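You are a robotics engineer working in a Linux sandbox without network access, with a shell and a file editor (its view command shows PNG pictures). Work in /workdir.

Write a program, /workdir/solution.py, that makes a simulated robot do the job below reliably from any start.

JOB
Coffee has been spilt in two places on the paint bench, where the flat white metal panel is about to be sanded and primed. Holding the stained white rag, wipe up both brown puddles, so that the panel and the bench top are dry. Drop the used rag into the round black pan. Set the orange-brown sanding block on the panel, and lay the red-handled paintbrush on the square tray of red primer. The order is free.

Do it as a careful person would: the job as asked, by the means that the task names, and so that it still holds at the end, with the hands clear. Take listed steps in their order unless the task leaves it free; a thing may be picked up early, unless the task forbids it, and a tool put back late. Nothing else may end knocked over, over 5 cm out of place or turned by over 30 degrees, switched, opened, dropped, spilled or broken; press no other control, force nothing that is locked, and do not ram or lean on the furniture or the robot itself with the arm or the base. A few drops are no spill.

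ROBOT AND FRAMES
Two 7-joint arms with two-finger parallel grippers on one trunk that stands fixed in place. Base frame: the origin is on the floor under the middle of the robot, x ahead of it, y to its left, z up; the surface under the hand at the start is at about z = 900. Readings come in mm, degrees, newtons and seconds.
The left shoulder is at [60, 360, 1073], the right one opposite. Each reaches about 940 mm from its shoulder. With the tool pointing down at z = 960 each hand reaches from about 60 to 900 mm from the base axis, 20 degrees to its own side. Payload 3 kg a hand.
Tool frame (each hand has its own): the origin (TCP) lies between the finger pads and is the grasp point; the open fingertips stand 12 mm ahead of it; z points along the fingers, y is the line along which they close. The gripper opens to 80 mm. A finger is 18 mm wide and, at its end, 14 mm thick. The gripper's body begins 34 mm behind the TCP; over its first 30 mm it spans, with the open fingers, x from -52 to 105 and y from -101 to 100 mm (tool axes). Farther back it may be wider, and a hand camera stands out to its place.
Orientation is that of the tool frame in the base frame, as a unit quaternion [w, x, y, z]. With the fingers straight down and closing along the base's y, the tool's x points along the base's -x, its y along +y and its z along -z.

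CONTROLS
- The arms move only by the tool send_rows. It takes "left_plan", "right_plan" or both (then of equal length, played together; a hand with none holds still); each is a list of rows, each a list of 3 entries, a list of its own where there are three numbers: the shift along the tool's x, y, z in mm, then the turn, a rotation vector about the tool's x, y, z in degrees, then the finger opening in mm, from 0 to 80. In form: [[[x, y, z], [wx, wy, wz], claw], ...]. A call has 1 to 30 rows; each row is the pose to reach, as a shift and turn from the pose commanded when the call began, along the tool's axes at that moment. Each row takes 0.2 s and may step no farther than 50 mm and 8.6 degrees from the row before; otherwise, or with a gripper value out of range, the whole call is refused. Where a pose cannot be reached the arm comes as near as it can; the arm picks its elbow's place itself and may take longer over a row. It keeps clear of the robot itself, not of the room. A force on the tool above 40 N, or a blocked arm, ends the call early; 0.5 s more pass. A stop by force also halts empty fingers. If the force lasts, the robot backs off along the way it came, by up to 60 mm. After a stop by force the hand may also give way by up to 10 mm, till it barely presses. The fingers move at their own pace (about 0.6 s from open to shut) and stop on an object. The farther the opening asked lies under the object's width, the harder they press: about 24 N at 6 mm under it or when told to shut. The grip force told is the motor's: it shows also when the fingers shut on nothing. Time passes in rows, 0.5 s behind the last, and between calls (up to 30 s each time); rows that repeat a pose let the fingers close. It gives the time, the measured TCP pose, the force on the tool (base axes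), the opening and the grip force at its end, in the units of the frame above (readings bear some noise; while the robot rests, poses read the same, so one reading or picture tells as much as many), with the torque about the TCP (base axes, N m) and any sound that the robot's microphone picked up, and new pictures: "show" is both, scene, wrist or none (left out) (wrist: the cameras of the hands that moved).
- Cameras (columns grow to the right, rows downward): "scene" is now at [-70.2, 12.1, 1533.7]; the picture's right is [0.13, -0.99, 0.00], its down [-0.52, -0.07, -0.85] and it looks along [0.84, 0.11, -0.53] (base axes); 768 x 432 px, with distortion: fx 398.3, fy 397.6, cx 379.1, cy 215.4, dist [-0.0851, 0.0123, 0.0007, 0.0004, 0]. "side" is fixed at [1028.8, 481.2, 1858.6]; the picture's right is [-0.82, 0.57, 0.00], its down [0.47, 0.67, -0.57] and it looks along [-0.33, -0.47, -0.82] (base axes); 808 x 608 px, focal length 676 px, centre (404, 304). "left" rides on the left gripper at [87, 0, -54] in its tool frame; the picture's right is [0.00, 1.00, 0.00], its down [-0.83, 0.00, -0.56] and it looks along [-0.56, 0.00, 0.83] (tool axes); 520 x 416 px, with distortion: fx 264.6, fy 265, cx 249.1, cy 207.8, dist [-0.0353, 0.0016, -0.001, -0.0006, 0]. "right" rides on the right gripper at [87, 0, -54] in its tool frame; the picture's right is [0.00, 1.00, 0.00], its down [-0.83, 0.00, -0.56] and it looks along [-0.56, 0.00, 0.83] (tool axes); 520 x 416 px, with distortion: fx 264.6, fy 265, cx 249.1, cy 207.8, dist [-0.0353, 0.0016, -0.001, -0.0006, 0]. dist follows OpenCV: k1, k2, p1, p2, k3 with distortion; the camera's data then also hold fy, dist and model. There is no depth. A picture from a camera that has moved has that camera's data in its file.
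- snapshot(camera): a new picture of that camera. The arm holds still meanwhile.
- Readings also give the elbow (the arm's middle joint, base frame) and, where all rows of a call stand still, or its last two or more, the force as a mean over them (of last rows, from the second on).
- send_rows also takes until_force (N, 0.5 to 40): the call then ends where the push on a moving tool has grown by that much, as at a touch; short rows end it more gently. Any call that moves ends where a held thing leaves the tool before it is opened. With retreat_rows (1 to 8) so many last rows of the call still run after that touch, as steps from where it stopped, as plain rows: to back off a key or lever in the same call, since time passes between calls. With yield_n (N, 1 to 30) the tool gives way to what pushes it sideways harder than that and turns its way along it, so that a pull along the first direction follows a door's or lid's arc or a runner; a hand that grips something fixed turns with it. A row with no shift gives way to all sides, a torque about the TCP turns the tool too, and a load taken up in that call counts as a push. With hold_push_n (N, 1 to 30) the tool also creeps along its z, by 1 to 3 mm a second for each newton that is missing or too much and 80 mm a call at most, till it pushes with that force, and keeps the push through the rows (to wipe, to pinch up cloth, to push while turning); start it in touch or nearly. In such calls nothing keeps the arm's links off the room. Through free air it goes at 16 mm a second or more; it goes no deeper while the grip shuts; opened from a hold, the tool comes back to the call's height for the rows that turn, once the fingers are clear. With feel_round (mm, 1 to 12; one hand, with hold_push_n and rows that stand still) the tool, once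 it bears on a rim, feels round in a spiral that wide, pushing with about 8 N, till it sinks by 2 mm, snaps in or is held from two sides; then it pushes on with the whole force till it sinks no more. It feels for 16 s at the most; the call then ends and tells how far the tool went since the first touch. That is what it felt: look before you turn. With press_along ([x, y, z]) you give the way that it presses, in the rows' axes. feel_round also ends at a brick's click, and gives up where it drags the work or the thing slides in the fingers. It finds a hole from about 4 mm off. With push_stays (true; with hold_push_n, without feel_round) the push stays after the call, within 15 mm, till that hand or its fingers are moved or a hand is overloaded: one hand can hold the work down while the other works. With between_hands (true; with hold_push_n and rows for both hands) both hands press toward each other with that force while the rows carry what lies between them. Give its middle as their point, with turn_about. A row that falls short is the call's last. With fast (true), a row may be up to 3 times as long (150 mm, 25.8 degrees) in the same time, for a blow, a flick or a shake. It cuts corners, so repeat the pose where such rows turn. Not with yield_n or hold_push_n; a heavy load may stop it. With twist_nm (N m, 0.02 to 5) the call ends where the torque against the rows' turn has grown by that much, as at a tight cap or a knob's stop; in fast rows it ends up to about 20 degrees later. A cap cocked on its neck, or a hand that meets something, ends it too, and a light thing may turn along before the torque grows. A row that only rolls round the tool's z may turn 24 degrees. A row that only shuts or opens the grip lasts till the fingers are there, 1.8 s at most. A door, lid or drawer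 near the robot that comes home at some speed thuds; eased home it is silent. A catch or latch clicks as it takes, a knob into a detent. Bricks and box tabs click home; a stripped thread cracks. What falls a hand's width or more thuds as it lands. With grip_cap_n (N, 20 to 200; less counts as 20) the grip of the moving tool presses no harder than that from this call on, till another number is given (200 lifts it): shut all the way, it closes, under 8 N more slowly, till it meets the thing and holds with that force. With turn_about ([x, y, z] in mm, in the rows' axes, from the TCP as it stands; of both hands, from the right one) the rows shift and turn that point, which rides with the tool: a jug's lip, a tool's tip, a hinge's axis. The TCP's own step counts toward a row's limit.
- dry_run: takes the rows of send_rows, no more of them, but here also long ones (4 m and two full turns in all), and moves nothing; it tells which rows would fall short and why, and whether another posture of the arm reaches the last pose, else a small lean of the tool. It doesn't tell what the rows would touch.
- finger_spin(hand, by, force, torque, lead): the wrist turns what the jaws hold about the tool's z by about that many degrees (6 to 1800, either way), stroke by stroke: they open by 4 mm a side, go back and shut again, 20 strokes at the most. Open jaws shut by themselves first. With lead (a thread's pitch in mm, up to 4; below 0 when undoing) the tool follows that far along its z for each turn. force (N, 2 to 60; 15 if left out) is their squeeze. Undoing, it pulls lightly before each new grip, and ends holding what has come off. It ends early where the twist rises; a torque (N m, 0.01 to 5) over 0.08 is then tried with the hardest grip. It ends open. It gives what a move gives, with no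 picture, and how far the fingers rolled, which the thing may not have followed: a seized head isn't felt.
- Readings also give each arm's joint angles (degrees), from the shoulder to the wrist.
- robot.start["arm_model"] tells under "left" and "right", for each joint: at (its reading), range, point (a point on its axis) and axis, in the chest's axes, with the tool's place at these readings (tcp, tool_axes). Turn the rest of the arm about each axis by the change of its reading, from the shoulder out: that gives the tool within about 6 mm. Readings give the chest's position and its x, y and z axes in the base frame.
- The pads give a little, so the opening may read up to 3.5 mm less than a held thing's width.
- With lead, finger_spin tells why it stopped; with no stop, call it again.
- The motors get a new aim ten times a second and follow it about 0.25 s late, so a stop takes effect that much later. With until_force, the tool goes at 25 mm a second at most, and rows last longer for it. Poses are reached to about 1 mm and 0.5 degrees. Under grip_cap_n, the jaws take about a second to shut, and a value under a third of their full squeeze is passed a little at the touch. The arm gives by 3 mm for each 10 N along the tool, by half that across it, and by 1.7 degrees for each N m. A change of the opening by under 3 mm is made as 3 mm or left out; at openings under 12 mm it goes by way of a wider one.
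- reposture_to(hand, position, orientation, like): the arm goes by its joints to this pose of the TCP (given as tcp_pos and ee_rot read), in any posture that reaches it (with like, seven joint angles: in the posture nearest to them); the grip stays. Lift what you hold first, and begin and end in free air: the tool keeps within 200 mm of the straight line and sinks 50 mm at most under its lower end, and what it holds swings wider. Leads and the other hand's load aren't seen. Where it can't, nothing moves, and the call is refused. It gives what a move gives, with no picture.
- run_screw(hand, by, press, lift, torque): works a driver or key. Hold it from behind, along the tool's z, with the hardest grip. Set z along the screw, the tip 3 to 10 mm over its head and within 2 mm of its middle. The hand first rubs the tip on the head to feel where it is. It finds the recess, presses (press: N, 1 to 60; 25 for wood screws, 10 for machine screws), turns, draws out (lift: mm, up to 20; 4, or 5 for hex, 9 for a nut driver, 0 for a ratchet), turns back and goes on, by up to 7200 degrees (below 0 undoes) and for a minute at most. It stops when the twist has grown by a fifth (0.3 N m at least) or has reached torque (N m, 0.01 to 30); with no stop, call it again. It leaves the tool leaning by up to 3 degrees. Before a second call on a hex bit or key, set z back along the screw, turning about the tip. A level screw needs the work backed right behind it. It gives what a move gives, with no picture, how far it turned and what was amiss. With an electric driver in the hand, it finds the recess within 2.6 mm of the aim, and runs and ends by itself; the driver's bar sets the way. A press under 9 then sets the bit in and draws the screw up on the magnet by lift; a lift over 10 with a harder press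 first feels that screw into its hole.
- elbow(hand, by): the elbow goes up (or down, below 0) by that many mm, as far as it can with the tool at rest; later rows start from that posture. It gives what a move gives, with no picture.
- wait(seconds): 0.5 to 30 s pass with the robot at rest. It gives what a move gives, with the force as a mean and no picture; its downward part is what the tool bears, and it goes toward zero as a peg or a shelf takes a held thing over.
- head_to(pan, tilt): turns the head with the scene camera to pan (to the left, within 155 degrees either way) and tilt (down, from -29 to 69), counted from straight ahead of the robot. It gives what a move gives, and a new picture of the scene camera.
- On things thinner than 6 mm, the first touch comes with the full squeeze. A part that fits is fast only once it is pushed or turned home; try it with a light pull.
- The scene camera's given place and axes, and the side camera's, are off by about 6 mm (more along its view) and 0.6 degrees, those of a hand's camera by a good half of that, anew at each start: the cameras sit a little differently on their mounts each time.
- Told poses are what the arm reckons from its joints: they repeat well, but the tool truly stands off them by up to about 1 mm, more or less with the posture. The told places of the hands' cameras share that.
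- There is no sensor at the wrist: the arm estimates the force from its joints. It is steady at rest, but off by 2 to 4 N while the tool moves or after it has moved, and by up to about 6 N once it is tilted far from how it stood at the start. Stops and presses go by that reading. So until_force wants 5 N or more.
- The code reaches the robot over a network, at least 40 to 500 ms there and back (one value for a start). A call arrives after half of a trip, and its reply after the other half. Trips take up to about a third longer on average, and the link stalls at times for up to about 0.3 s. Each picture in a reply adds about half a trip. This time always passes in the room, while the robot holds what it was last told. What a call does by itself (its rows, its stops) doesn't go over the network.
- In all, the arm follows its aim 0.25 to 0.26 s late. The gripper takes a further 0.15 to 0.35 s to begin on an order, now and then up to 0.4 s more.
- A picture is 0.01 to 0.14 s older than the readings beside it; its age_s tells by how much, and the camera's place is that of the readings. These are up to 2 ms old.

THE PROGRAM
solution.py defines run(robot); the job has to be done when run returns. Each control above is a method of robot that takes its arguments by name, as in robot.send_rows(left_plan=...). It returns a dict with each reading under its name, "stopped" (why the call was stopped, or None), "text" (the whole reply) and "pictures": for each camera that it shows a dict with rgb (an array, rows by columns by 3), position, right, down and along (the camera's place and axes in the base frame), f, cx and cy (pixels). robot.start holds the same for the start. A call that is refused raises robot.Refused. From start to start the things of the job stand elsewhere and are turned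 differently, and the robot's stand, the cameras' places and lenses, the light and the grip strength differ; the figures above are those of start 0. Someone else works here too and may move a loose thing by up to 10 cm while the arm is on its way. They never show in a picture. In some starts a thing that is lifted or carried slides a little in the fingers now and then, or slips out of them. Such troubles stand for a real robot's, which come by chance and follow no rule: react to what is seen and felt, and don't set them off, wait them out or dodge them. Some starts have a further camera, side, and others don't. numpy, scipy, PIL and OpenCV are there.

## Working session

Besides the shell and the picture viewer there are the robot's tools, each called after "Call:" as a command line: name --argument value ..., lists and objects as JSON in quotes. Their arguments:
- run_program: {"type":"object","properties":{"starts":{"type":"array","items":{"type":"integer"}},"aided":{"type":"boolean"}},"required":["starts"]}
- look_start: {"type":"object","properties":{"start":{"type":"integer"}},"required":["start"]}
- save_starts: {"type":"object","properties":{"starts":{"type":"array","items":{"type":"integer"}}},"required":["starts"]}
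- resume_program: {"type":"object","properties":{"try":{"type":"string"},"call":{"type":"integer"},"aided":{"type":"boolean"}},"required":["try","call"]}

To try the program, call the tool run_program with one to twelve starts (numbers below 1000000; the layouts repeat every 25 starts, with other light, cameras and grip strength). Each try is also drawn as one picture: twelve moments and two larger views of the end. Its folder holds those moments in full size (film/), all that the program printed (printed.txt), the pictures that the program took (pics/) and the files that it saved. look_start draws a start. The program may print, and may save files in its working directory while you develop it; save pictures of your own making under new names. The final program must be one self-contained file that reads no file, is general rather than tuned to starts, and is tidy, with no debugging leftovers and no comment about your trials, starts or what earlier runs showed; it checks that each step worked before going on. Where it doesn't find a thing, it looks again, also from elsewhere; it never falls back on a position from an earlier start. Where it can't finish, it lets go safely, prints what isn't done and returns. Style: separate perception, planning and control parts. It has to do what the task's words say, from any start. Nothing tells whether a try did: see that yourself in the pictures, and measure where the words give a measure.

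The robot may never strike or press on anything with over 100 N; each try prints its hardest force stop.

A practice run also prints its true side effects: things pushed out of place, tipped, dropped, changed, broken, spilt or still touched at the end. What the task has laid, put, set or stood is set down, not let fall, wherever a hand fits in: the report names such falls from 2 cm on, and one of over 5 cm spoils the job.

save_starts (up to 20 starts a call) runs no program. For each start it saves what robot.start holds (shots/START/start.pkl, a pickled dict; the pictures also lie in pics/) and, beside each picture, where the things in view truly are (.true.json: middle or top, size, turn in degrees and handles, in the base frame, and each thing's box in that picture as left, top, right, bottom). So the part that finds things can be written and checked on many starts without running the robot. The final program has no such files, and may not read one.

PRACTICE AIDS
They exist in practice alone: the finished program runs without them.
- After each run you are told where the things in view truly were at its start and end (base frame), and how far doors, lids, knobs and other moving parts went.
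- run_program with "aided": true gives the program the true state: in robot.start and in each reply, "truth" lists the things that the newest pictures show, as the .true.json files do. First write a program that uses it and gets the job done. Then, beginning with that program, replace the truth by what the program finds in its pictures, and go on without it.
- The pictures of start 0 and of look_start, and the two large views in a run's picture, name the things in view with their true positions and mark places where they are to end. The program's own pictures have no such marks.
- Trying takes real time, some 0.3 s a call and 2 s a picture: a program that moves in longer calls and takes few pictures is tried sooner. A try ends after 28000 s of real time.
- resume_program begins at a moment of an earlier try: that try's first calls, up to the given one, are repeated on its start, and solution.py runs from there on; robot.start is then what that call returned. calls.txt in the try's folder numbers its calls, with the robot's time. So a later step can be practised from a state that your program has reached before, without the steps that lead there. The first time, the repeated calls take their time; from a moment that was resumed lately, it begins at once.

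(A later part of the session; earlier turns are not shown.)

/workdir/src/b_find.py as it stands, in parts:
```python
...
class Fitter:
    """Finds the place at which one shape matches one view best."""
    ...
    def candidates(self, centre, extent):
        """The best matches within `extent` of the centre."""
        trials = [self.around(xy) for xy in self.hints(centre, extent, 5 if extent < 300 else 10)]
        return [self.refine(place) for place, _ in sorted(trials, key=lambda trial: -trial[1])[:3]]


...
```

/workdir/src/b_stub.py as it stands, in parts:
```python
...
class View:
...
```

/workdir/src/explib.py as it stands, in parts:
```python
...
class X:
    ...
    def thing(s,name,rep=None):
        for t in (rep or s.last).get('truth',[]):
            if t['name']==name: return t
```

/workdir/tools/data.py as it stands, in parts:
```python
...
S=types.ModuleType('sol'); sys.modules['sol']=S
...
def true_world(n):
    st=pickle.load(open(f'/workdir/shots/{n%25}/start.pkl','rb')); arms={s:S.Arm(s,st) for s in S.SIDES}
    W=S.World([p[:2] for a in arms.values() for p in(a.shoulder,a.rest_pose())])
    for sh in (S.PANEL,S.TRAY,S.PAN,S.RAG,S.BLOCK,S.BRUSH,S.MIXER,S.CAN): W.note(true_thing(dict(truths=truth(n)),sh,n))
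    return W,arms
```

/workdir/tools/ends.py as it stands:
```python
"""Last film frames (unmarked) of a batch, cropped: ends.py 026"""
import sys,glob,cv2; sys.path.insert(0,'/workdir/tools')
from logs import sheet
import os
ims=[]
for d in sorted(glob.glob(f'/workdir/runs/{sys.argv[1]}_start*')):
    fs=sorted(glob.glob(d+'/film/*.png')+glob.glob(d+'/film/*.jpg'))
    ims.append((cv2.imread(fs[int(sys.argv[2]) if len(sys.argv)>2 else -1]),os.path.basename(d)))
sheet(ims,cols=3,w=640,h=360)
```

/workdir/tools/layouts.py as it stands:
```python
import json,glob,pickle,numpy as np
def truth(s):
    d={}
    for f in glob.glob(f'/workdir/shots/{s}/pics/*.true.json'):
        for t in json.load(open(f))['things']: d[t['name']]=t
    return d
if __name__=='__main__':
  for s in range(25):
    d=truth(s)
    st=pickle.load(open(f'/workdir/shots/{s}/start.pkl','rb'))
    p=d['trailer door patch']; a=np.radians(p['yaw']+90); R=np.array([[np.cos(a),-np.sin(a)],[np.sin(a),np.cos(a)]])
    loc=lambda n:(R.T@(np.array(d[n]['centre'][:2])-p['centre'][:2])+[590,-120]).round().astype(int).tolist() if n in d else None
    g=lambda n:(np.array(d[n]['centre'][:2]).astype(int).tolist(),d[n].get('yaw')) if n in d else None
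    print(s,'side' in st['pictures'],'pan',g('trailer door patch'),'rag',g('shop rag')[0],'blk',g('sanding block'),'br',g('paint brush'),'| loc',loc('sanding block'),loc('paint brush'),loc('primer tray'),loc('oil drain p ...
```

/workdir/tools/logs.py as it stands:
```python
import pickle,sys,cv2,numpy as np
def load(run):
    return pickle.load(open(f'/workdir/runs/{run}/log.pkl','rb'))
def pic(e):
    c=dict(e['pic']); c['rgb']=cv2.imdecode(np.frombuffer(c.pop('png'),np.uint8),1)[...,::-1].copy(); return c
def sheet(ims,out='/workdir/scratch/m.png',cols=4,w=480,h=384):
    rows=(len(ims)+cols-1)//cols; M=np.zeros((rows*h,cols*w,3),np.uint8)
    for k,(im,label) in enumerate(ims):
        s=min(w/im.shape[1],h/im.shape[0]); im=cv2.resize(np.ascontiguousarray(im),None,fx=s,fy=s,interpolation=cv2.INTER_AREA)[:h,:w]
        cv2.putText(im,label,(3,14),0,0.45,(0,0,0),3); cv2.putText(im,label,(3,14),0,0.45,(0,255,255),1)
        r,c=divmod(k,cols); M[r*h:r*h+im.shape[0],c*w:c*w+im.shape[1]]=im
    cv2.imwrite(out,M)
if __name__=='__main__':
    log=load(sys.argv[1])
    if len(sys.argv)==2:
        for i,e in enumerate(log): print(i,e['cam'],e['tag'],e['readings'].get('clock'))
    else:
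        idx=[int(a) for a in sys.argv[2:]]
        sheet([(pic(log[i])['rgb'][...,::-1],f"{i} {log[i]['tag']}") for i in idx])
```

View /workdir/scratch/m.png

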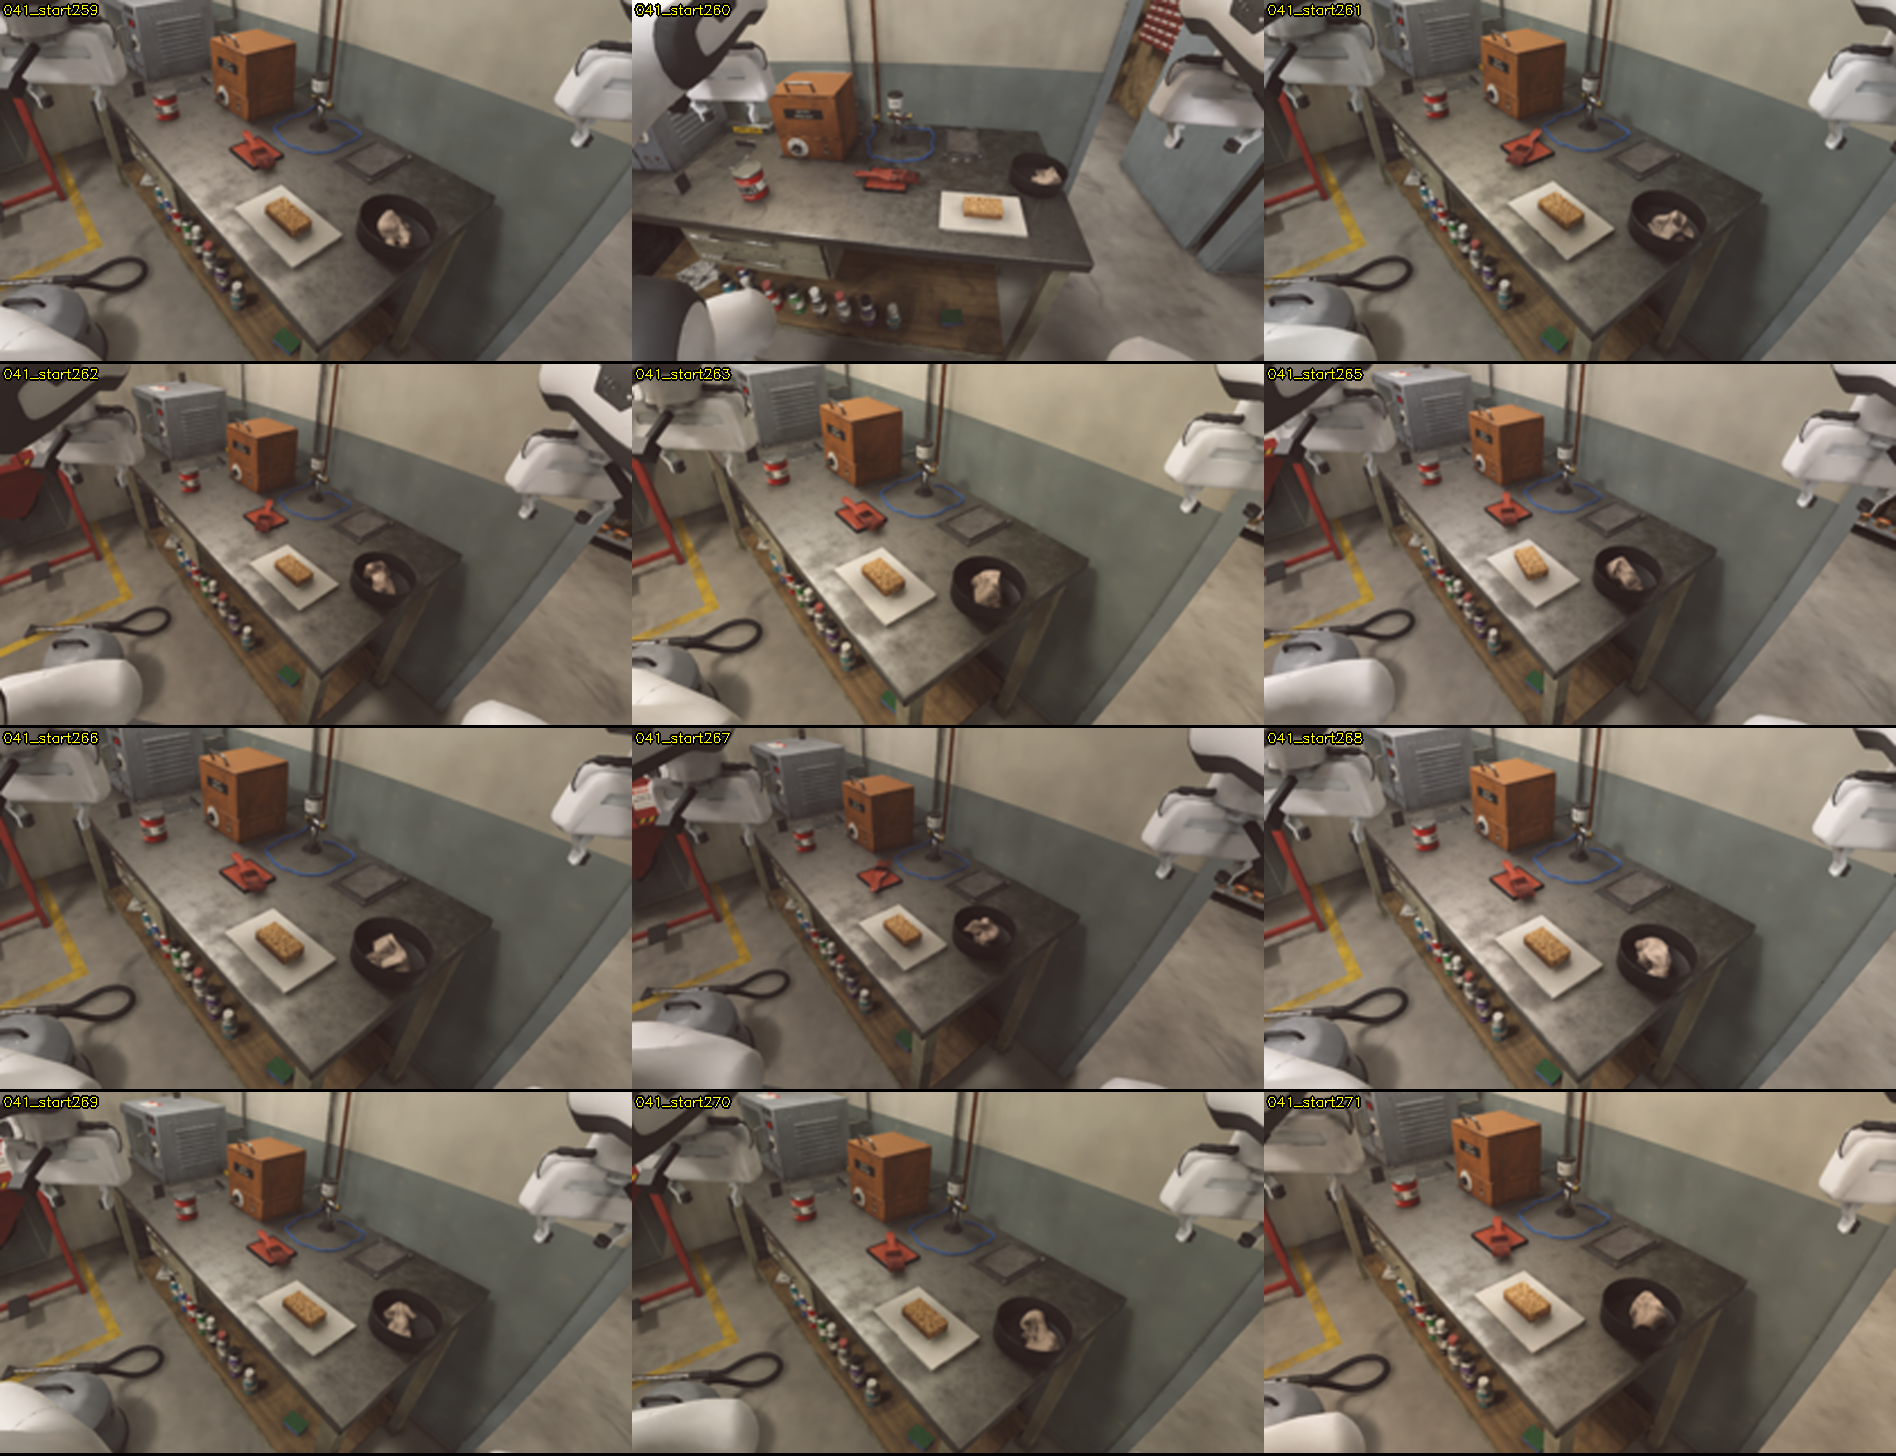

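Call:
run_program --starts '[272,273,274,275,276,277,278,279,280,281,282,283]'

```text
start 272: the program ran to its end; ended at 409 s after 159 calls; force stops 0; side effects: none; picture: runs/042_start272/film.png
truly, at the start (base frame, mm): shop rag middle [970.0, -251.0, 901.0], its own corners [[867.0, -179.0, 901.0], [900.0, -353.0, 901.0], [1070.0, -318.0, 903.0], [1042.0, -150.0, 901.0]], 100% lying open; oil drain pan middle [770.0, -310.0, 930.0], turned 90.0 degrees; sanding block middle [731.0, 399.0, 915.0], turned -61.0 degrees; trailer door patch middle [590.0, -120.0, 906.0], turned -90.0 degrees; paint brush middle [519.0, 379.0, 908.0], turned 109.0 degrees; primer tray middle [710.0, 180.0, 908.0], turned 90.0 degrees
truly, at the end (base frame, mm): shop rag middle [758.0, -307.0, 923.0], its own corners [[704.0, -282.0, 905.0], [720.0, -331.0, 905.0], [777.0, -318.0, 905.0], [752.0, -289.0, 907.0]], 23% lying open; oil drain pan middle [770.0, -310.0, 930.0], turned 90.0 degrees; sanding block middle [590.0, -120.0, 927.0], turned -89.0 degrees; trailer door patch middle [590.0, -120.0, 906.0], turned -90.0 degrees; paint brush middle [709.0, 181.0, 923.0], turned 90.0 degrees; primer tray middle [710.0, 180.0, 908.0], turned 90.0 degrees
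truly, parts that move: spray gun trigger turns from 0 (shut) to 22 (open) degrees: -0 at the start, -0 to -0 on the way, -0 at the end; paint mixer lid turns from 0 (shut) to 100 (open) degrees: -0 at the start, -0 to -0 on the way, -0 at the end; paint mixer timer dial turns from 0 (shut) to 180 (open) degrees: 0 at the start, 0 to 0 on the way, 0 at the end; paint bench disc drawer slides from 0 (shut) to 359 (open) mm: 0 at the start, 0 to 0 on the way, 0 at the end; paint bench buckle drawer slides from 0 (shut) to 359 (open) mm: 0 at the start, 0 to 0 on the way, 0 at the end
Setback: the sanding block is not in the fingers
The job is done.

start 273: the program ran to its end; ended at 376 s after 148 calls; force stops 0; side effects: none; picture: runs/042_start273/film.png
truly, at the start (base frame, mm): shop rag middle [970.0, -251.0, 901.0], its own corners [[867.0, -180.0, 901.0], [900.0, -353.0, 901.0], [1070.0, -319.0, 903.0], [1042.0, -151.0, 901.0]], 100% lying open; oil drain pan middle [770.0, -310.0, 930.0], turned 90.0 degrees; sanding block middle [739.0, 537.0, 915.0], turned 167.0 degrees; trailer door patch middle [590.0, -120.0, 906.0], turned -90.0 degrees; paint brush middle [576.0, 138.0, 908.0], turned 73.0 degrees; primer tray middle [710.0, 180.0, 908.0], turned 90.0 degrees; paint mixer lid middle [908.0, 480.0, 1157.0], turned to -0.0 degrees (shut 0.0, open 100.0)
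truly, at the end (base frame, mm): shop rag middle [772.0, -321.0, 919.0], its own corners [[702.0, -309.0, 905.0], [725.0, -356.0, 905.0], [803.0, -336.0, 905.0], [851.0, -320.0, 905.0]], 29% lying open; oil drain pan middle [770.0, -310.0, 930.0], turned 90.0 degrees; sanding block middle [590.0, -121.0, 927.0], turned 90.0 degrees; trailer door patch middle [590.0, -120.0, 906.0], turned -90.0 degrees; paint brush middle [711.0, 182.0, 923.0], turned 89.0 degrees; primer tray middle [710.0, 180.0, 908.0], turned 90.0 degrees
truly, parts that move: paint mixer lid turns from 0 (shut) to 100 (open) degrees: -0 at the start, -0 to -0 on the way, -0 at the end; spray gun trigger turns from 0 (shut) to 22 (open) degrees: -0 at the start, -0 to -0 on the way, -0 at the end; paint mixer timer dial turns from 0 (shut) to 180 (open) degrees: 0 at the start, 0 to 0 on the way, 0 at the end; paint bench disc drawer slides from 0 (shut) to 359 (open) mm: 0 at the start, 0 to 0 on the way, 0 at the end; paint bench buckle drawer slides from 0 (shut) to 359 (open) mm: 0 at the start, 0 to 0 on the way, 0 at the end
The job is done.

start 274: the program ran to its end; ended at 315 s after 127 calls; force stops 0; side effects: none; picture: runs/042_start274/film.png
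truly, at the start (base frame, mm): shop rag middle [756.0, -263.0, 901.0], its own corners [[734.0, -139.0, 901.0], [634.0, -285.0, 901.0], [779.0, -381.0, 903.0], [878.0, -243.0, 901.0]], 100% lying open; oil drain pan middle [573.0, -163.0, 930.0], turned 45.0 degrees; sanding block middle [862.0, 531.0, 915.0], turned 85.0 degrees; trailer door patch middle [580.0, 99.0, 906.0], turned -135.0 degrees; paint brush middle [748.0, 319.0, 908.0], turned -131.0 degrees; primer tray middle [877.0, 226.0, 908.0], turned 45.0 degrees
truly, at the end (base frame, mm): shop rag middle [571.0, -148.0, 919.0], its own corners [[500.0, -118.0, 905.0], [539.0, -172.0, 905.0], [639.0, -168.0, 905.0], [576.0, -163.0, 914.0]], 36% lying open; oil drain pan middle [573.0, -163.0, 930.0], turned 45.0 degrees; sanding block middle [578.0, 100.0, 927.0], turned 44.0 degrees; trailer door patch middle [580.0, 99.0, 906.0], turned -135.0 degrees; paint brush middle [880.0, 229.0, 923.0], turned -150.0 degrees; primer tray middle [877.0, 226.0, 908.0], turned 45.0 degrees
truly, parts that move: spray gun trigger turns from 0 (shut) to 22 (open) degrees: -0 at the start, -0 to -0 on the way, -0 at the end; paint mixer timer dial turns from 0 (shut) to 180 (open) degrees: 0 at the start, 0 to 0 on the way, 0 at the end; paint mixer lid turns from 0 (shut) to 100 (open) degrees: -0 at the start, -0 to -0 on the way, -0 at the end
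The job is done.

start 275: the program ran to its end; ended at 359 s after 140 calls; force stops 0; side effects: none; picture: runs/042_start275/film.png
truly, at the start (base frame, mm): shop rag middle [970.0, -251.0, 901.0], its own corners [[867.0, -179.0, 901.0], [900.0, -353.0, 901.0], [1070.0, -318.0, 903.0], [1042.0, -150.0, 901.0]], 100% lying open; oil drain pan middle [770.0, -310.0, 930.0], turned 90.0 degrees; sanding block middle [617.0, 437.0, 915.0], turned -93.0 degrees; trailer door patch middle [590.0, -120.0, 906.0], turned -90.0 degrees; paint brush middle [496.0, 283.0, 908.0], turned -92.0 degrees; primer tray middle [710.0, 180.0, 908.0], turned 90.0 degrees
truly, at the end (base frame, mm): shop rag middle [787.0, -297.0, 919.0], its own corners [[730.0, -245.0, 905.0], [725.0, -319.0, 905.0], [780.0, -348.0, 905.0], [813.0, -318.0, 905.0]], 35% lying open; oil drain pan middle [770.0, -310.0, 930.0], turned 90.0 degrees; sanding block middle [615.0, -96.0, 927.0], turned 93.0 degrees; trailer door patch middle [615.0, -94.0, 906.0], turned -86.0 degrees; paint brush middle [712.0, 188.0, 923.0], turned -90.0 degrees; primer tray middle [710.0, 180.0, 908.0], turned 90.0 degrees
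truly, parts that move: spray gun trigger turns from 0 (shut) to 22 (open) degrees: -0 at the start, -0 to -0 on the way, -0 at the end; paint mixer lid turns from 0 (shut) to 100 (open) degrees: -0 at the start, -0 to -0 on the way, -0 at the end; paint mixer timer dial turns from 0 (shut) to 180 (open) degrees: 0 at the start, 0 to 0 on the way, 0 at the end; paint bench disc drawer slides from 0 (shut) to 359 (open) mm: 0 at the start, 0 to 0 on the way, 0 at the end; paint bench buckle drawer slides from 0 (shut) to 359 (open) mm: 0 at the start, 0 to 0 on the way, 0 at the end
The job is done.

start 276: the program ran to its end; ended at 360 s after 132 calls; force stops 0; side effects: none; picture: runs/042_start276/film.png
truly, at the start (base frame, mm): shop rag middle [970.0, -251.0, 901.0], its own corners [[867.0, -179.0, 901.0], [900.0, -353.0, 901.0], [1070.0, -318.0, 903.0], [1042.0, -150.0, 901.0]], 100% lying open; oil drain pan middle [770.0, -310.0, 930.0], turned 90.0 degrees; sanding block middle [648.0, 377.0, 915.0], turned 42.0 degrees; trailer door patch middle [590.0, -120.0, 906.0], turned -90.0 degrees; paint brush middle [487.0, 281.0, 908.0], turned 83.0 degrees; primer tray middle [710.0, 180.0, 908.0], turned 90.0 degrees; paint mixer lid middle [907.0, 480.0, 1157.0], turned to -0.0 degrees (shut 0.0, open 100.0)
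truly, at the end (base frame, mm): shop rag middle [775.0, -321.0, 921.0], its own corners [[710.0, -287.0, 905.0], [718.0, -322.0, 905.0], [785.0, -311.0, 905.0], [803.0, -309.0, 905.0]], 31% lying open; oil drain pan middle [770.0, -310.0, 930.0], turned 90.0 degrees; sanding block middle [589.0, -119.0, 927.0], turned -89.0 degrees; trailer door patch middle [590.0, -120.0, 906.0], turned -90.0 degrees; paint brush middle [709.0, 180.0, 923.0], turned 91.0 degrees; primer tray middle [710.0, 180.0, 908.0], turned 90.0 degrees
truly, parts that move: paint mixer lid turns from 0 (shut) to 100 (open) degrees: -0 at the start, -0 to -0 on the way, -0 at the end; spray gun trigger turns from 0 (shut) to 22 (open) degrees: -0 at the start, -0 to -0 on the way, -0 at the end; paint mixer timer dial turns from 0 (shut) to 180 (open) degrees: 0 at the start, 0 to 0 on the way, 0 at the end; paint bench disc drawer slides from 0 (shut) to 359 (open) mm: 0 at the start, 0 to 0 on the way, 0 at the end; paint bench buckle drawer slides from 0 (shut) to 359 (open) mm: 0 at the start, 0 to 0 on the way, 0 at the end
The job is done.

start 277: the program ran to its end; ended at 482 s after 181 calls; force stops 0; side effects: none; picture: runs/042_start277/film.png
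truly, at the start (base frame, mm): shop rag middle [721.0, -369.0, 901.0], its own corners [[698.0, -245.0, 901.0], [599.0, -391.0, 901.0], [743.0, -487.0, 903.0], [843.0, -349.0, 901.0]], 100% lying open; oil drain pan middle [537.0, -269.0, 930.0], turned 45.0 degrees; sanding block middle [952.0, 426.0, 915.0], turned -83.0 degrees; trailer door patch middle [544.0, -7.0, 906.0], turned -135.0 degrees; paint brush middle [713.0, 187.0, 908.0], turned 39.0 degrees; primer tray middle [841.0, 120.0, 908.0], turned 45.0 degrees
truly, at the end (base frame, mm): shop rag middle [529.0, -270.0, 925.0], its own corners [[459.0, -255.0, 905.0], [506.0, -273.0, 905.0], [569.0, -252.0, 905.0], [537.0, -273.0, 908.0]], 28% lying open; oil drain pan middle [537.0, -269.0, 930.0], turned 45.0 degrees; sanding block middle [542.0, -4.0, 927.0], turned -135.0 degrees; trailer door patch middle [544.0, -7.0, 906.0], turned -135.0 degrees; paint brush middle [834.0, 120.0, 924.0], turned -179.0 degrees; primer tray middle [841.0, 120.0, 908.0], turned 45.0 degrees
truly, parts that move: spray gun trigger turns from 0 (shut) to 22 (open) degrees: -0 at the start, -0 to -0 on the way, -0 at the end; paint mixer lid turns from 0 (shut) to 100 (open) degrees: -0 at the start, -0 to -0 on the way, -0 at the end; paint mixer timer dial turns from 0 (shut) to 180 (open) degrees: 0 at the start, 0 to 0 on the way, 0 at the end; paint bench disc drawer slides from 0 (shut) to 359 (open) mm: 0 at the start, 0 to 0 on the way, 0 at the end; paint bench buckle drawer slides from 0 (shut) to 359 (open) mm: 0 at the start, 0 to 0 on the way, 0 at the end
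Setback: the sanding block is not in the fingers
Setback: the sanding block is not in the fingers
The job is done.

start 278: the program ran to its end; ended at 378 s after 145 calls; force stops 0; side effects: none; picture: runs/042_start278/film.png
truly, at the start (base frame, mm): shop rag middle [721.0, -369.0, 901.0], its own corners [[698.0, -245.0, 901.0], [599.0, -391.0, 901.0], [743.0, -487.0, 903.0], [843.0, -349.0, 901.0]], 100% lying open; oil drain pan middle [537.0, -269.0, 930.0], turned 45.0 degrees; sanding block middle [961.0, 425.0, 915.0], turned -49.0 degrees; trailer door patch middle [544.0, -7.0, 906.0], turned -135.0 degrees; paint brush middle [675.0, 250.0, 908.0], turned -161.0 degrees; primer tray middle [841.0, 120.0, 908.0], turned 45.0 degrees
truly, at the end (base frame, mm): shop rag middle [541.0, -279.0, 926.0], its own corners [[522.0, -260.0, 905.0], [540.0, -266.0, 905.0], [566.0, -335.0, 905.0], [576.0, -252.0, 905.0]], 25% lying open; oil drain pan middle [537.0, -269.0, 930.0], turned 45.0 degrees; sanding block middle [544.0, -8.0, 927.0], turned -135.0 degrees; trailer door patch middle [544.0, -7.0, 906.0], turned -135.0 degrees; paint brush middle [849.0, 119.0, 923.0], turned -179.0 degrees; primer tray middle [841.0, 120.0, 908.0], turned 45.0 degrees
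truly, parts that move: spray gun trigger turns from 0 (shut) to 22 (open) degrees: -0 at the start, -0 to -0 on the way, -0 at the end; paint mixer lid turns from 0 (shut) to 100 (open) degrees: -0 at the start, -0 to -0 on the way, -0 at the end; paint mixer timer dial turns from 0 (shut) to 180 (open) degrees: 0 at the start, 0 to 0 on the way, 0 at the end; paint bench buckle drawer slides from 0 (shut) to 359 (open) mm: 0 at the start, 0 to 0 on the way, 0 at the end; paint bench disc drawer slides from 0 (shut) to 359 (open) mm: 0 at the start, 0 to 0 on the way, 0 at the end
The job is done.

start 279: the program ran to its end; ended at 349 s after 126 calls; force stops 0; side effects: none; picture: runs/042_start279/film.png
truly, at the start (base frame, mm): shop rag middle [685.0, -333.0, 901.0], its own corners [[663.0, -210.0, 901.0], [563.0, -356.0, 901.0], [708.0, -452.0, 903.0], [807.0, -313.0, 901.0]], 100% lying open; oil drain pan middle [502.0, -233.0, 930.0], turned 45.0 degrees; sanding block middle [886.0, 460.0, 915.0], turned -2.0 degrees; trailer door patch middle [509.0, 28.0, 906.0], turned -135.0 degrees; paint brush middle [710.0, 341.0, 908.0], turned -118.0 degrees; primer tray middle [806.0, 156.0, 908.0], turned 45.0 degrees; spray gun trigger middle [984.0, -63.0, 964.0], turned to -0.0 degrees (shut 0.0, open 22.0)
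truly, at the end (base frame, mm): shop rag middle [496.0, -232.0, 922.0], its own corners [[433.0, -240.0, 905.0], [527.0, -280.0, 905.0], [532.0, -225.0, 905.0], [456.0, -189.0, 905.0]], 30% lying open; oil drain pan middle [502.0, -233.0, 930.0], turned 45.0 degrees; sanding block middle [508.0, 28.0, 927.0], turned 45.0 degrees; trailer door patch middle [509.0, 28.0, 906.0], turned -135.0 degrees; paint brush middle [811.0, 159.0, 923.0], turned -150.0 degrees; primer tray middle [806.0, 156.0, 908.0], turned 45.0 degrees
truly, parts that move: spray gun trigger turns from 0 (shut) to 22 (open) degrees: -0 at the start, -0 to -0 on the way, -0 at the end; paint mixer lid turns from 0 (shut) to 100 (open) degrees: -0 at the start, -0 to -0 on the way, -0 at the end; paint mixer timer dial turns from 0 (shut) to 180 (open) degrees: 0 at the start, 0 to 0 on the way, 0 at the end; paint bench disc drawer slides from 0 (shut) to 359 (open) mm: 0 at the start, 0 to 0 on the way, 0 at the end; paint bench buckle drawer slides from 0 (shut) to 359 (open) mm: 0 at the start, 0 to 0 on the way, 0 at the end
The job is done.

start 280: the program ran to its end; ended at 331 s after 127 calls; force stops 0; side effects: none; picture: runs/042_start280/film.png
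truly, at the start (base frame, mm): shop rag middle [756.0, -263.0, 901.0], its own corners [[734.0, -139.0, 901.0], [634.0, -285.0, 901.0], [779.0, -381.0, 903.0], [878.0, -243.0, 901.0]], 100% lying open; oil drain pan middle [573.0, -163.0, 930.0], turned 45.0 degrees; sanding block middle [895.0, 375.0, 915.0], turned -116.0 degrees; trailer door patch middle [580.0, 99.0, 906.0], turned -135.0 degrees; paint brush middle [716.0, 397.0, 908.0], turned -143.0 degrees; primer tray middle [877.0, 226.0, 908.0], turned 45.0 degrees
truly, at the end (base frame, mm): shop rag middle [569.0, -172.0, 921.0], its own corners [[517.0, -198.0, 906.0], [614.0, -199.0, 905.0], [604.0, -162.0, 905.0], [516.0, -196.0, 905.0]], 28% lying open; oil drain pan middle [573.0, -163.0, 930.0], turned 45.0 degrees; sanding block middle [581.0, 96.0, 927.0], turned -135.0 degrees; trailer door patch middle [580.0, 99.0, 906.0], turned -135.0 degrees; paint brush middle [881.0, 230.0, 923.0], turned -164.0 degrees; primer tray middle [877.0, 226.0, 908.0], turned 45.0 degrees
truly, parts that move: spray gun trigger turns from 0 (shut) to 22 (open) degrees: -0 at the start, -0 to -0 on the way, -0 at the end; paint mixer lid turns from 0 (shut) to 100 (open) degrees: -0 at the start, -0 to -0 on the way, -0 at the end; paint mixer timer dial turns from 0 (shut) to 180 (open) degrees: 0 at the start, 0 to 0 on the way, 0 at the end; paint bench buckle drawer slides from 0 (shut) to 359 (open) mm: 0 at the start, 0 to 0 on the way, 0 at the end
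The job is done.

start 281: the program ran to its end; ended at 394 s after 160 calls; force stops 0; side effects: none; picture: runs/042_start281/film.png
truly, at the start (base frame, mm): shop rag middle [721.0, -298.0, 901.0], its own corners [[698.0, -175.0, 901.0], [599.0, -320.0, 901.0], [743.0, -416.0, 903.0], [843.0, -278.0, 901.0]], 100% lying open; oil drain pan middle [537.0, -198.0, 930.0], turned 45.0 degrees; sanding block middle [945.0, 386.0, 915.0], turned 115.0 degrees; trailer door patch middle [544.0, 64.0, 906.0], turned -135.0 degrees; paint brush middle [769.0, 407.0, 908.0], turned -139.0 degrees; primer tray middle [841.0, 191.0, 908.0], turned 45.0 degrees
truly, at the end (base frame, mm): shop rag middle [524.0, -172.0, 918.0], its own corners [[503.0, -198.0, 913.0], [493.0, -214.0, 905.0], [574.0, -140.0, 905.0], [531.0, -161.0, 905.0]], 31% lying open; oil drain pan middle [537.0, -198.0, 930.0], turned 45.0 degrees; sanding block middle [544.0, 64.0, 927.0], turned 46.0 degrees; trailer door patch middle [544.0, 64.0, 906.0], turned -135.0 degrees; paint brush middle [844.0, 189.0, 923.0], turned -153.0 degrees; primer tray middle [841.0, 191.0, 908.0], turned 45.0 degrees
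truly, parts that move: spray gun trigger turns from 0 (shut) to 22 (open) degrees: -0 at the start, -0 to -0 on the way, -0 at the end; paint mixer lid turns from 0 (shut) to 100 (open) degrees: -0 at the start, -0 to -0 on the way, -0 at the end; paint mixer timer dial turns from 0 (shut) to 180 (open) degrees: 0 at the start, 0 to 0 on the way, 0 at the end; paint bench disc drawer slides from 0 (shut) to 359 (open) mm: 0 at the start, 0 to 0 on the way, 0 at the end; paint bench buckle drawer slides from 0 (shut) to 359 (open) mm: 0 at the start, 0 to 0 on the way, 0 at the end
Setback: the sanding block is not in the fingers
The job is done.

start 282: the program ran to its end; ended at 397 s after 148 calls; force stops 0; side effects: none; picture: runs/042_start282/film.png
truly, at the start (base frame, mm): shop rag middle [770.0, 249.0, 901.0], its own corners [[667.0, 321.0, 901.0], [700.0, 147.0, 901.0], [870.0, 182.0, 903.0], [842.0, 349.0, 901.0]], 100% lying open; oil drain pan middle [570.0, 190.0, 930.0], turned 90.0 degrees; sanding block middle [511.0, 898.0, 915.0], turned 95.0 degrees; trailer door patch middle [390.0, 380.0, 906.0], turned -90.0 degrees; paint brush middle [339.0, 579.0, 908.0], turned -173.0 degrees; primer tray middle [510.0, 680.0, 908.0], turned 90.0 degrees
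truly, at the end (base frame, mm): shop rag middle [558.0, 187.0, 927.0], its own corners [[591.0, 245.0, 906.0], [495.0, 172.0, 905.0], [507.0, 142.0, 905.0], [589.0, 237.0, 905.0]], 26% lying open; oil drain pan middle [570.0, 190.0, 930.0], turned 90.0 degrees; sanding block middle [391.0, 377.0, 927.0], turned 120.0 degrees; trailer door patch middle [390.0, 380.0, 906.0], turned -90.0 degrees; paint brush middle [508.0, 679.0, 923.0], turned -89.0 degrees; primer tray middle [510.0, 680.0, 908.0], turned 90.0 degrees
truly, parts that move: spray gun trigger turns from 0 (shut) to 22 (open) degrees: -0 at the start, -0 to -0 on the way, -0 at the end; paint mixer lid turns from 0 (shut) to 100 (open) degrees: -0 at the start, -0 to -0 on the way, -0 at the end; paint mixer timer dial turns from 0 (shut) to 180 (open) degrees: 0 at the start, 0 to 0 on the way, 0 at the end; paint bench disc drawer slides from 0 (shut) to 359 (open) mm: 0 at the start, 0 to 0 on the way, 0 at the end; paint bench buckle drawer slides from 0 (shut) to 359 (open) mm: 0 at the start, 0 to 0 on the way, 0 at the end
The job is done.

start 283: the program ran to its end; ended at 396 s after 140 calls; force stops 0; side effects: none; picture: runs/042_start283/film.png
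truly, at the start (base frame, mm): shop rag middle [721.0, -298.0, 901.0], its own corners [[698.0, -175.0, 901.0], [599.0, -320.0, 901.0], [743.0, -417.0, 903.0], [843.0, -278.0, 901.0]], 100% lying open; oil drain pan middle [537.0, -198.0, 930.0], turned 45.0 degrees; sanding block middle [914.0, 396.0, 915.0], turned 73.0 degrees; trailer door patch middle [544.0, 64.0, 906.0], turned -135.0 degrees; paint brush middle [829.0, 464.0, 908.0], turned -137.0 degrees; primer tray middle [841.0, 191.0, 908.0], turned 45.0 degrees
truly, at the end (base frame, mm): shop rag middle [527.0, -205.0, 922.0], its own corners [[455.0, -210.0, 905.0], [518.0, -229.0, 905.0], [554.0, -194.0, 905.0], [550.0, -191.0, 905.0]], 26% lying open; oil drain pan middle [537.0, -198.0, 930.0], turned 45.0 degrees; sanding block middle [544.0, 67.0, 927.0], turned 45.0 degrees; trailer door patch middle [544.0, 64.0, 906.0], turned -135.0 degrees; paint brush middle [845.0, 197.0, 923.0], turned -149.0 degrees; primer tray middle [841.0, 191.0, 908.0], turned 45.0 degrees
truly, parts that move: spray gun trigger turns from 0 (shut) to 22 (open) degrees: -0 at the start, -0 to -0 on the way, -0 at the end; paint mixer lid turns from 0 (shut) to 100 (open) degrees: -0 at the start, -0 to -0 on the way, -0 at the end; paint mixer timer dial turns from 0 (shut) to 180 (open) degrees: 0 at the start, 0 to 0 on the way, 0 at the end; paint bench disc drawer slides from 0 (shut) to 359 (open) mm: 0 at the start, 0 to 0 on the way, 0 at the end; paint bench buckle drawer slides from 0 (shut) to 359 (open) mm: 0 at the start, 0 to 0 on the way, 0 at the end
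The job is done.
```

```bash
cd /workdir; export OMP_NUM_THREADS=1; n=$(ls runs | tail -1 | cut -c1-3); echo $n; python3 tools/ends.py $n; python3 tools/dry.py $n
```

```text
042
```

View /workdir/scratch/m.png

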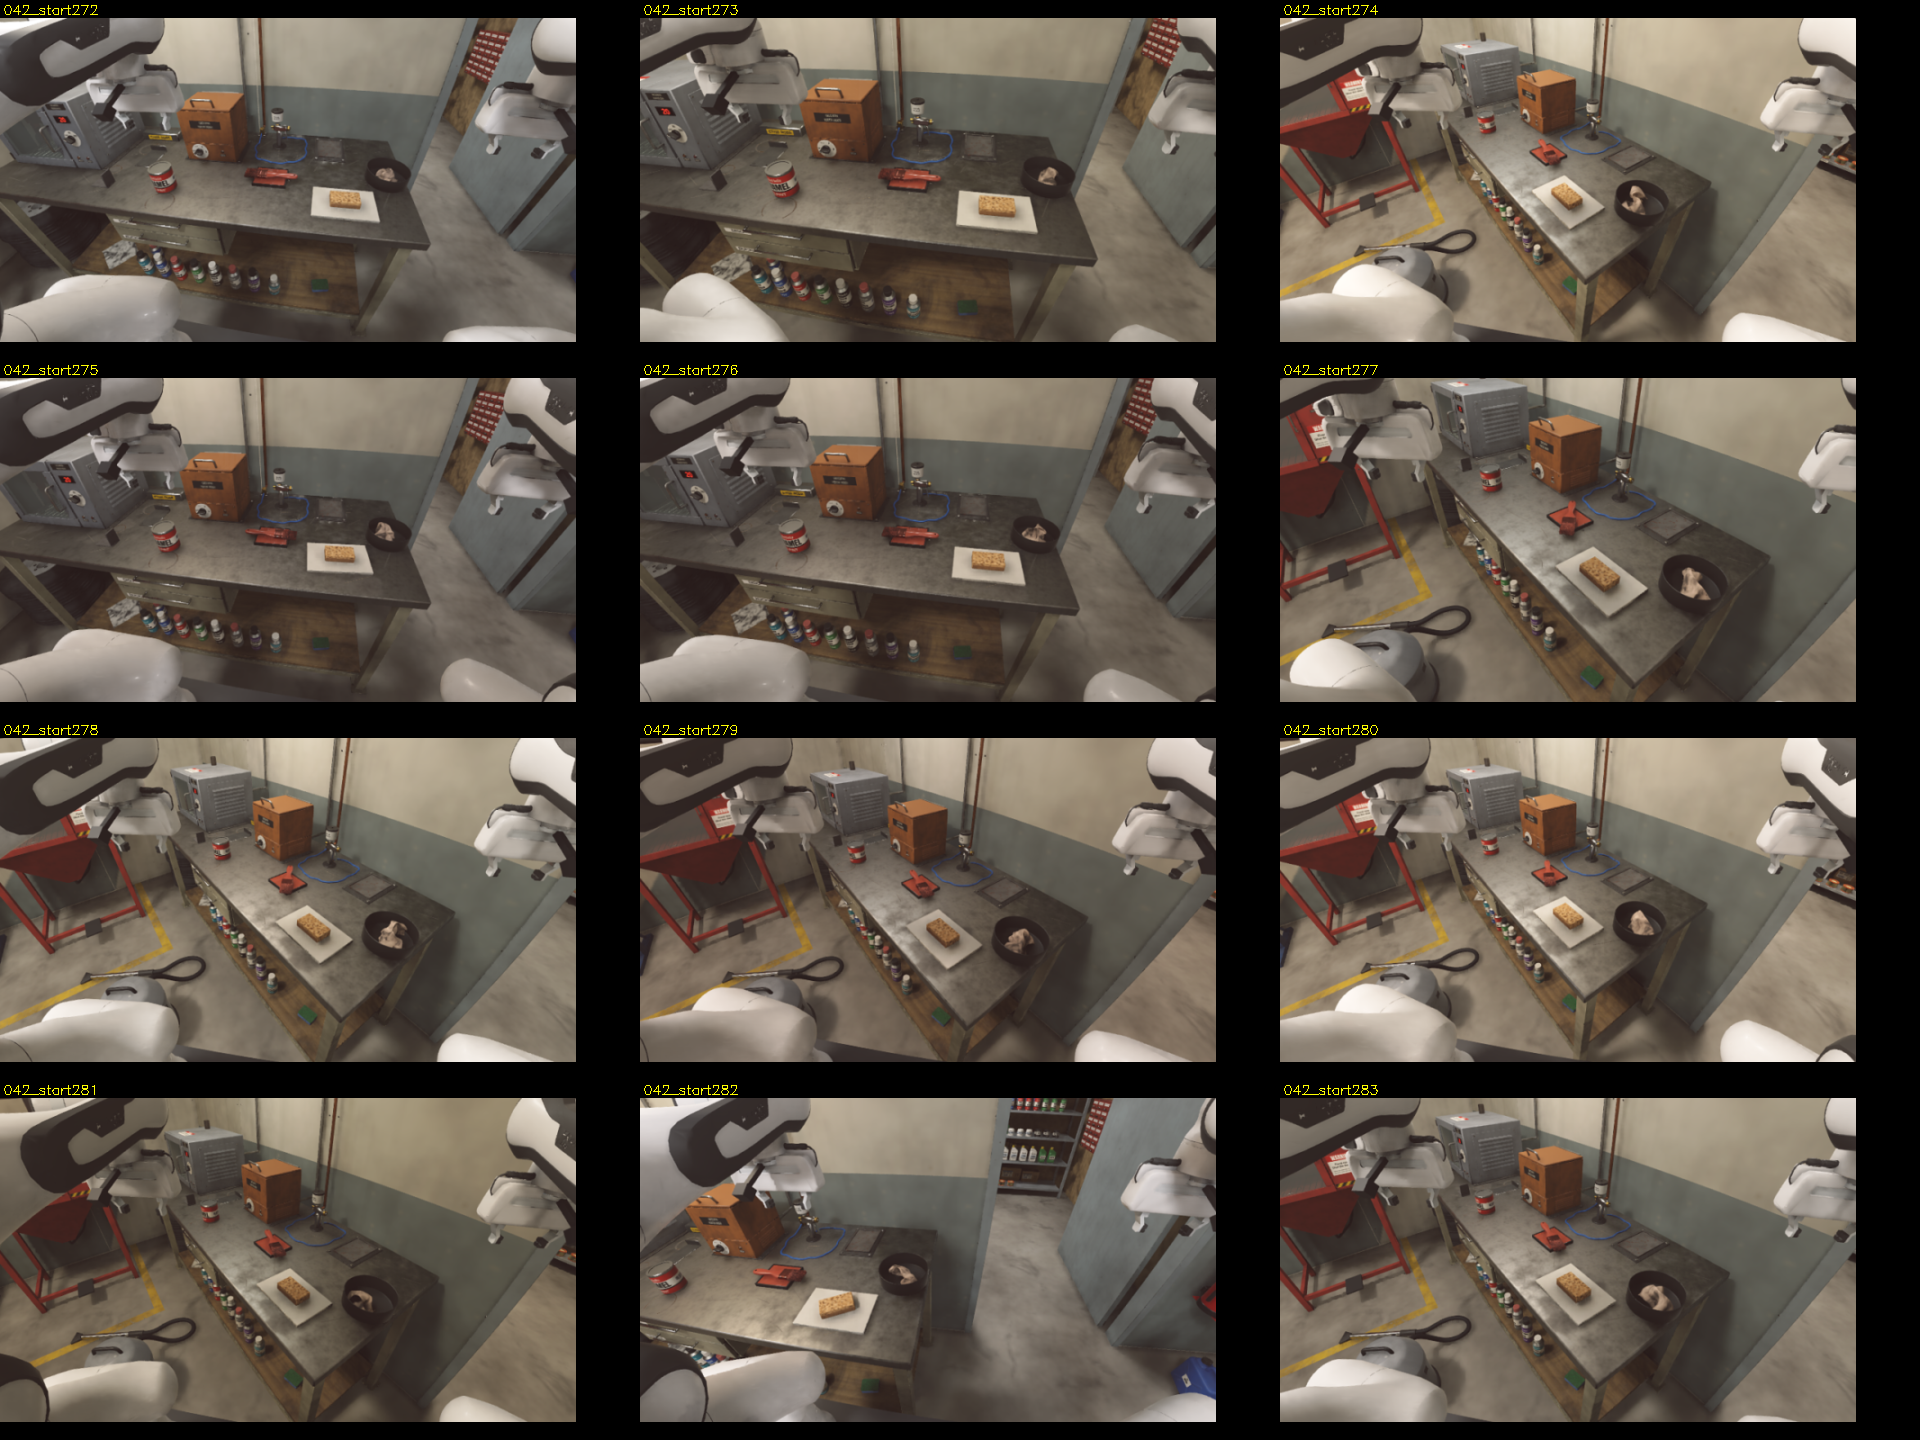

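View /workdir/scratch/dry.png

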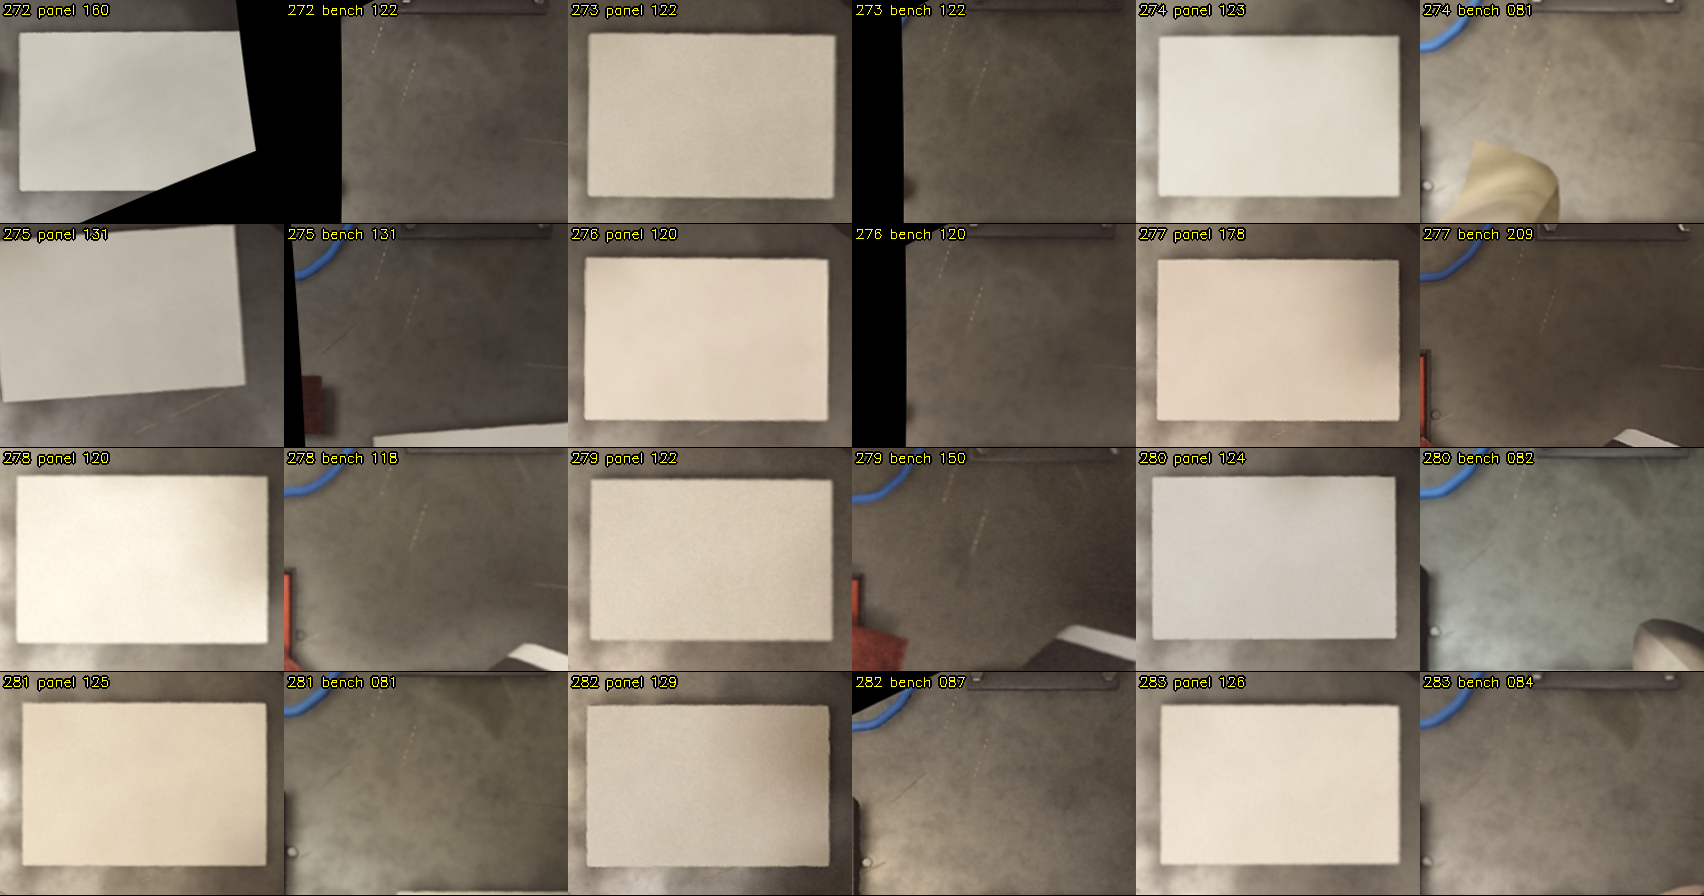

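```bash
cd /workdir; export OMP_NUM_THREADS=1; cat > scratch/t275.py <<'EOF'
import sys,json; sys.path.insert(0,'tools')
from data import *
np.set_printoptions(suppress=True,precision=0,linewidth=200)
W,arms=true_world(0); t=W[S.PANEL]
for f in sorted(glob.glob('runs/042_start275/pics/*.png')):
    if 'side' in f: continue
    c=json.load(open(f[:-4]+'.json')); c['rgb']=cv2.imread(f)[...,::-1].copy(); v=S.View(c,[])
    fits=S.Fitter(v,S.PANEL,900.).candidates(t.xy,150)
    b=max(fits,key=lambda f:f.score,default=None)
    if b and b.score>0.55: print(os.path.basename(f),b.thing.xy,round(b.thing.yaw),round(b.score,2))
EOF
python3 scratch/t275.py; ls runs/042_start275/pics/*.png | sed 's/.*\///;s/.png//' | tr '\n' ' '; sed -n 18,70p runs/042_start275/calls.txt | tr '\n' ';'
```

```text
000_left.png [ 593. -121.] 90 0.97
000_right.png [ 588. -121.] 90 0.99
000_scene.png [ 598. -127.] 90 0.99
004_scene.png [ 600. -126.] 90 0.99
005_scene.png [ 596. -127.] 90 0.99
006_scene.png [ 597. -127.] 90 0.99
007_left.png [ 595. -122.] 91 0.87
008_right.png [ 587. -121.] 90 0.99
040_right.png [ 593. -118.] 90 0.83
060_right.png [ 660. -132.] 4 0.64
063_right.png [ 661. -132.] 3 0.63
065_right.png [ 623. -148.] 94 0.72
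067_right.png [618. -91.] 94 0.96
085_right.png [617. -93.] 94 0.87
086_scene.png [ 625. -100.] 93 0.97
087_scene.png [ 622. -100.] 94 0.95
088_scene.png [624. -99.] 94 0.96
089_left.png [622. -92.] 96 0.91
090_right.png [ 618. -102.] 93 0.85
094_right.png [618. -91.] 93 0.84
099_right.png [619. -91.] 94 0.86
112_left.png [611. -98.] 95 0.78
121_scene.png [ 623. -102.] 94 0.99
126_left.png [611. -99.] 94 0.78
128_left.png [615. -99.] 94 0.93
131_left.png [613. -97.] 94 1.0
149_scene.png [ 621. -102.] 94 0.68
156_right.png [614. -98.] 94 0.87
158_right.png [614. -97.] 94 0.84
164_left.png [618. -94.] 93 0.6
167_right.png [614. -97.] 94 0.87
169_right.png [614. -97.] 94 0.85
000_left 000_right 000_scene 000_side 004_scene 005_scene 006_scene 007_left 008_right 011_right 015_right 017_right 020_right 022_right 026_right 040_right 060_right 063_right 065_right 067_right 085_right 086_scene 087_scene 088_scene 089_left 090_right 092_right 094_right 099_right 101_right 106_left 109_left 112_left 116_left 120_left 121_scene 126_left 128_left 131_left 134_left 136_left 139_left 142_left 148_left 149_scene 156_right 158_right 161_left 164_left 167_right 169_right 18 41.5 s snapshot;19 43.0 s send_rows;20 46.2 s send_rows;21 46.3 s snapshot;22 47.4 s send_rows;23 48.9 s send_rows;24 50.1 s send_rows;25 57.1 s send_rows;26 59.1 s send_rows;27 60.9 s send_rows;28 62.1 s send_rows;29 64.5 s send_rows;30 69.3 s send_rows;31 69.4 s snapshot;32 72.4 s send_rows;33 75.6 s send_rows;34 78.0 s send_rows;35 79.6 s send_rows;36 83.4 s send_rows;37 89.6 s send_rows;38 95.6 s send_rows;39 101.7 s send_rows;40 107.9 s send_rows;41 111.7 s send_rows;42 114.5 s send_rows;43 117.1 s send_rows;44 117.2 s snapshot;45 121.6 s send_rows;46 121.7 s snapshot;47 124.1 s send_rows;48 124.2 s snapshot;49 126.3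 s send_rows;50 126.4 s snapshot;51 130.2 s send_rows;52 133.4 s send_rows;53 135.8 s send_rows;54 137.4 s send_rows;55 141.2 s send_rows;56 147.4 s send_rows;57 153.4 s send_rows;58 159.4 s send_rows;59 165.7 s send_rows;60 169.5 s send_rows;61 172.5 s send_rows;62 176.2 s send_rows;63 176.4 s snapshot;64 178.0 s head_to;65 179.9 s head_to;66 181.4 s head_to;67 181.6 s snapshot;68 181.8 s snapshot;69 186.0 s send_rows;70 186.1 s snapshot;
```

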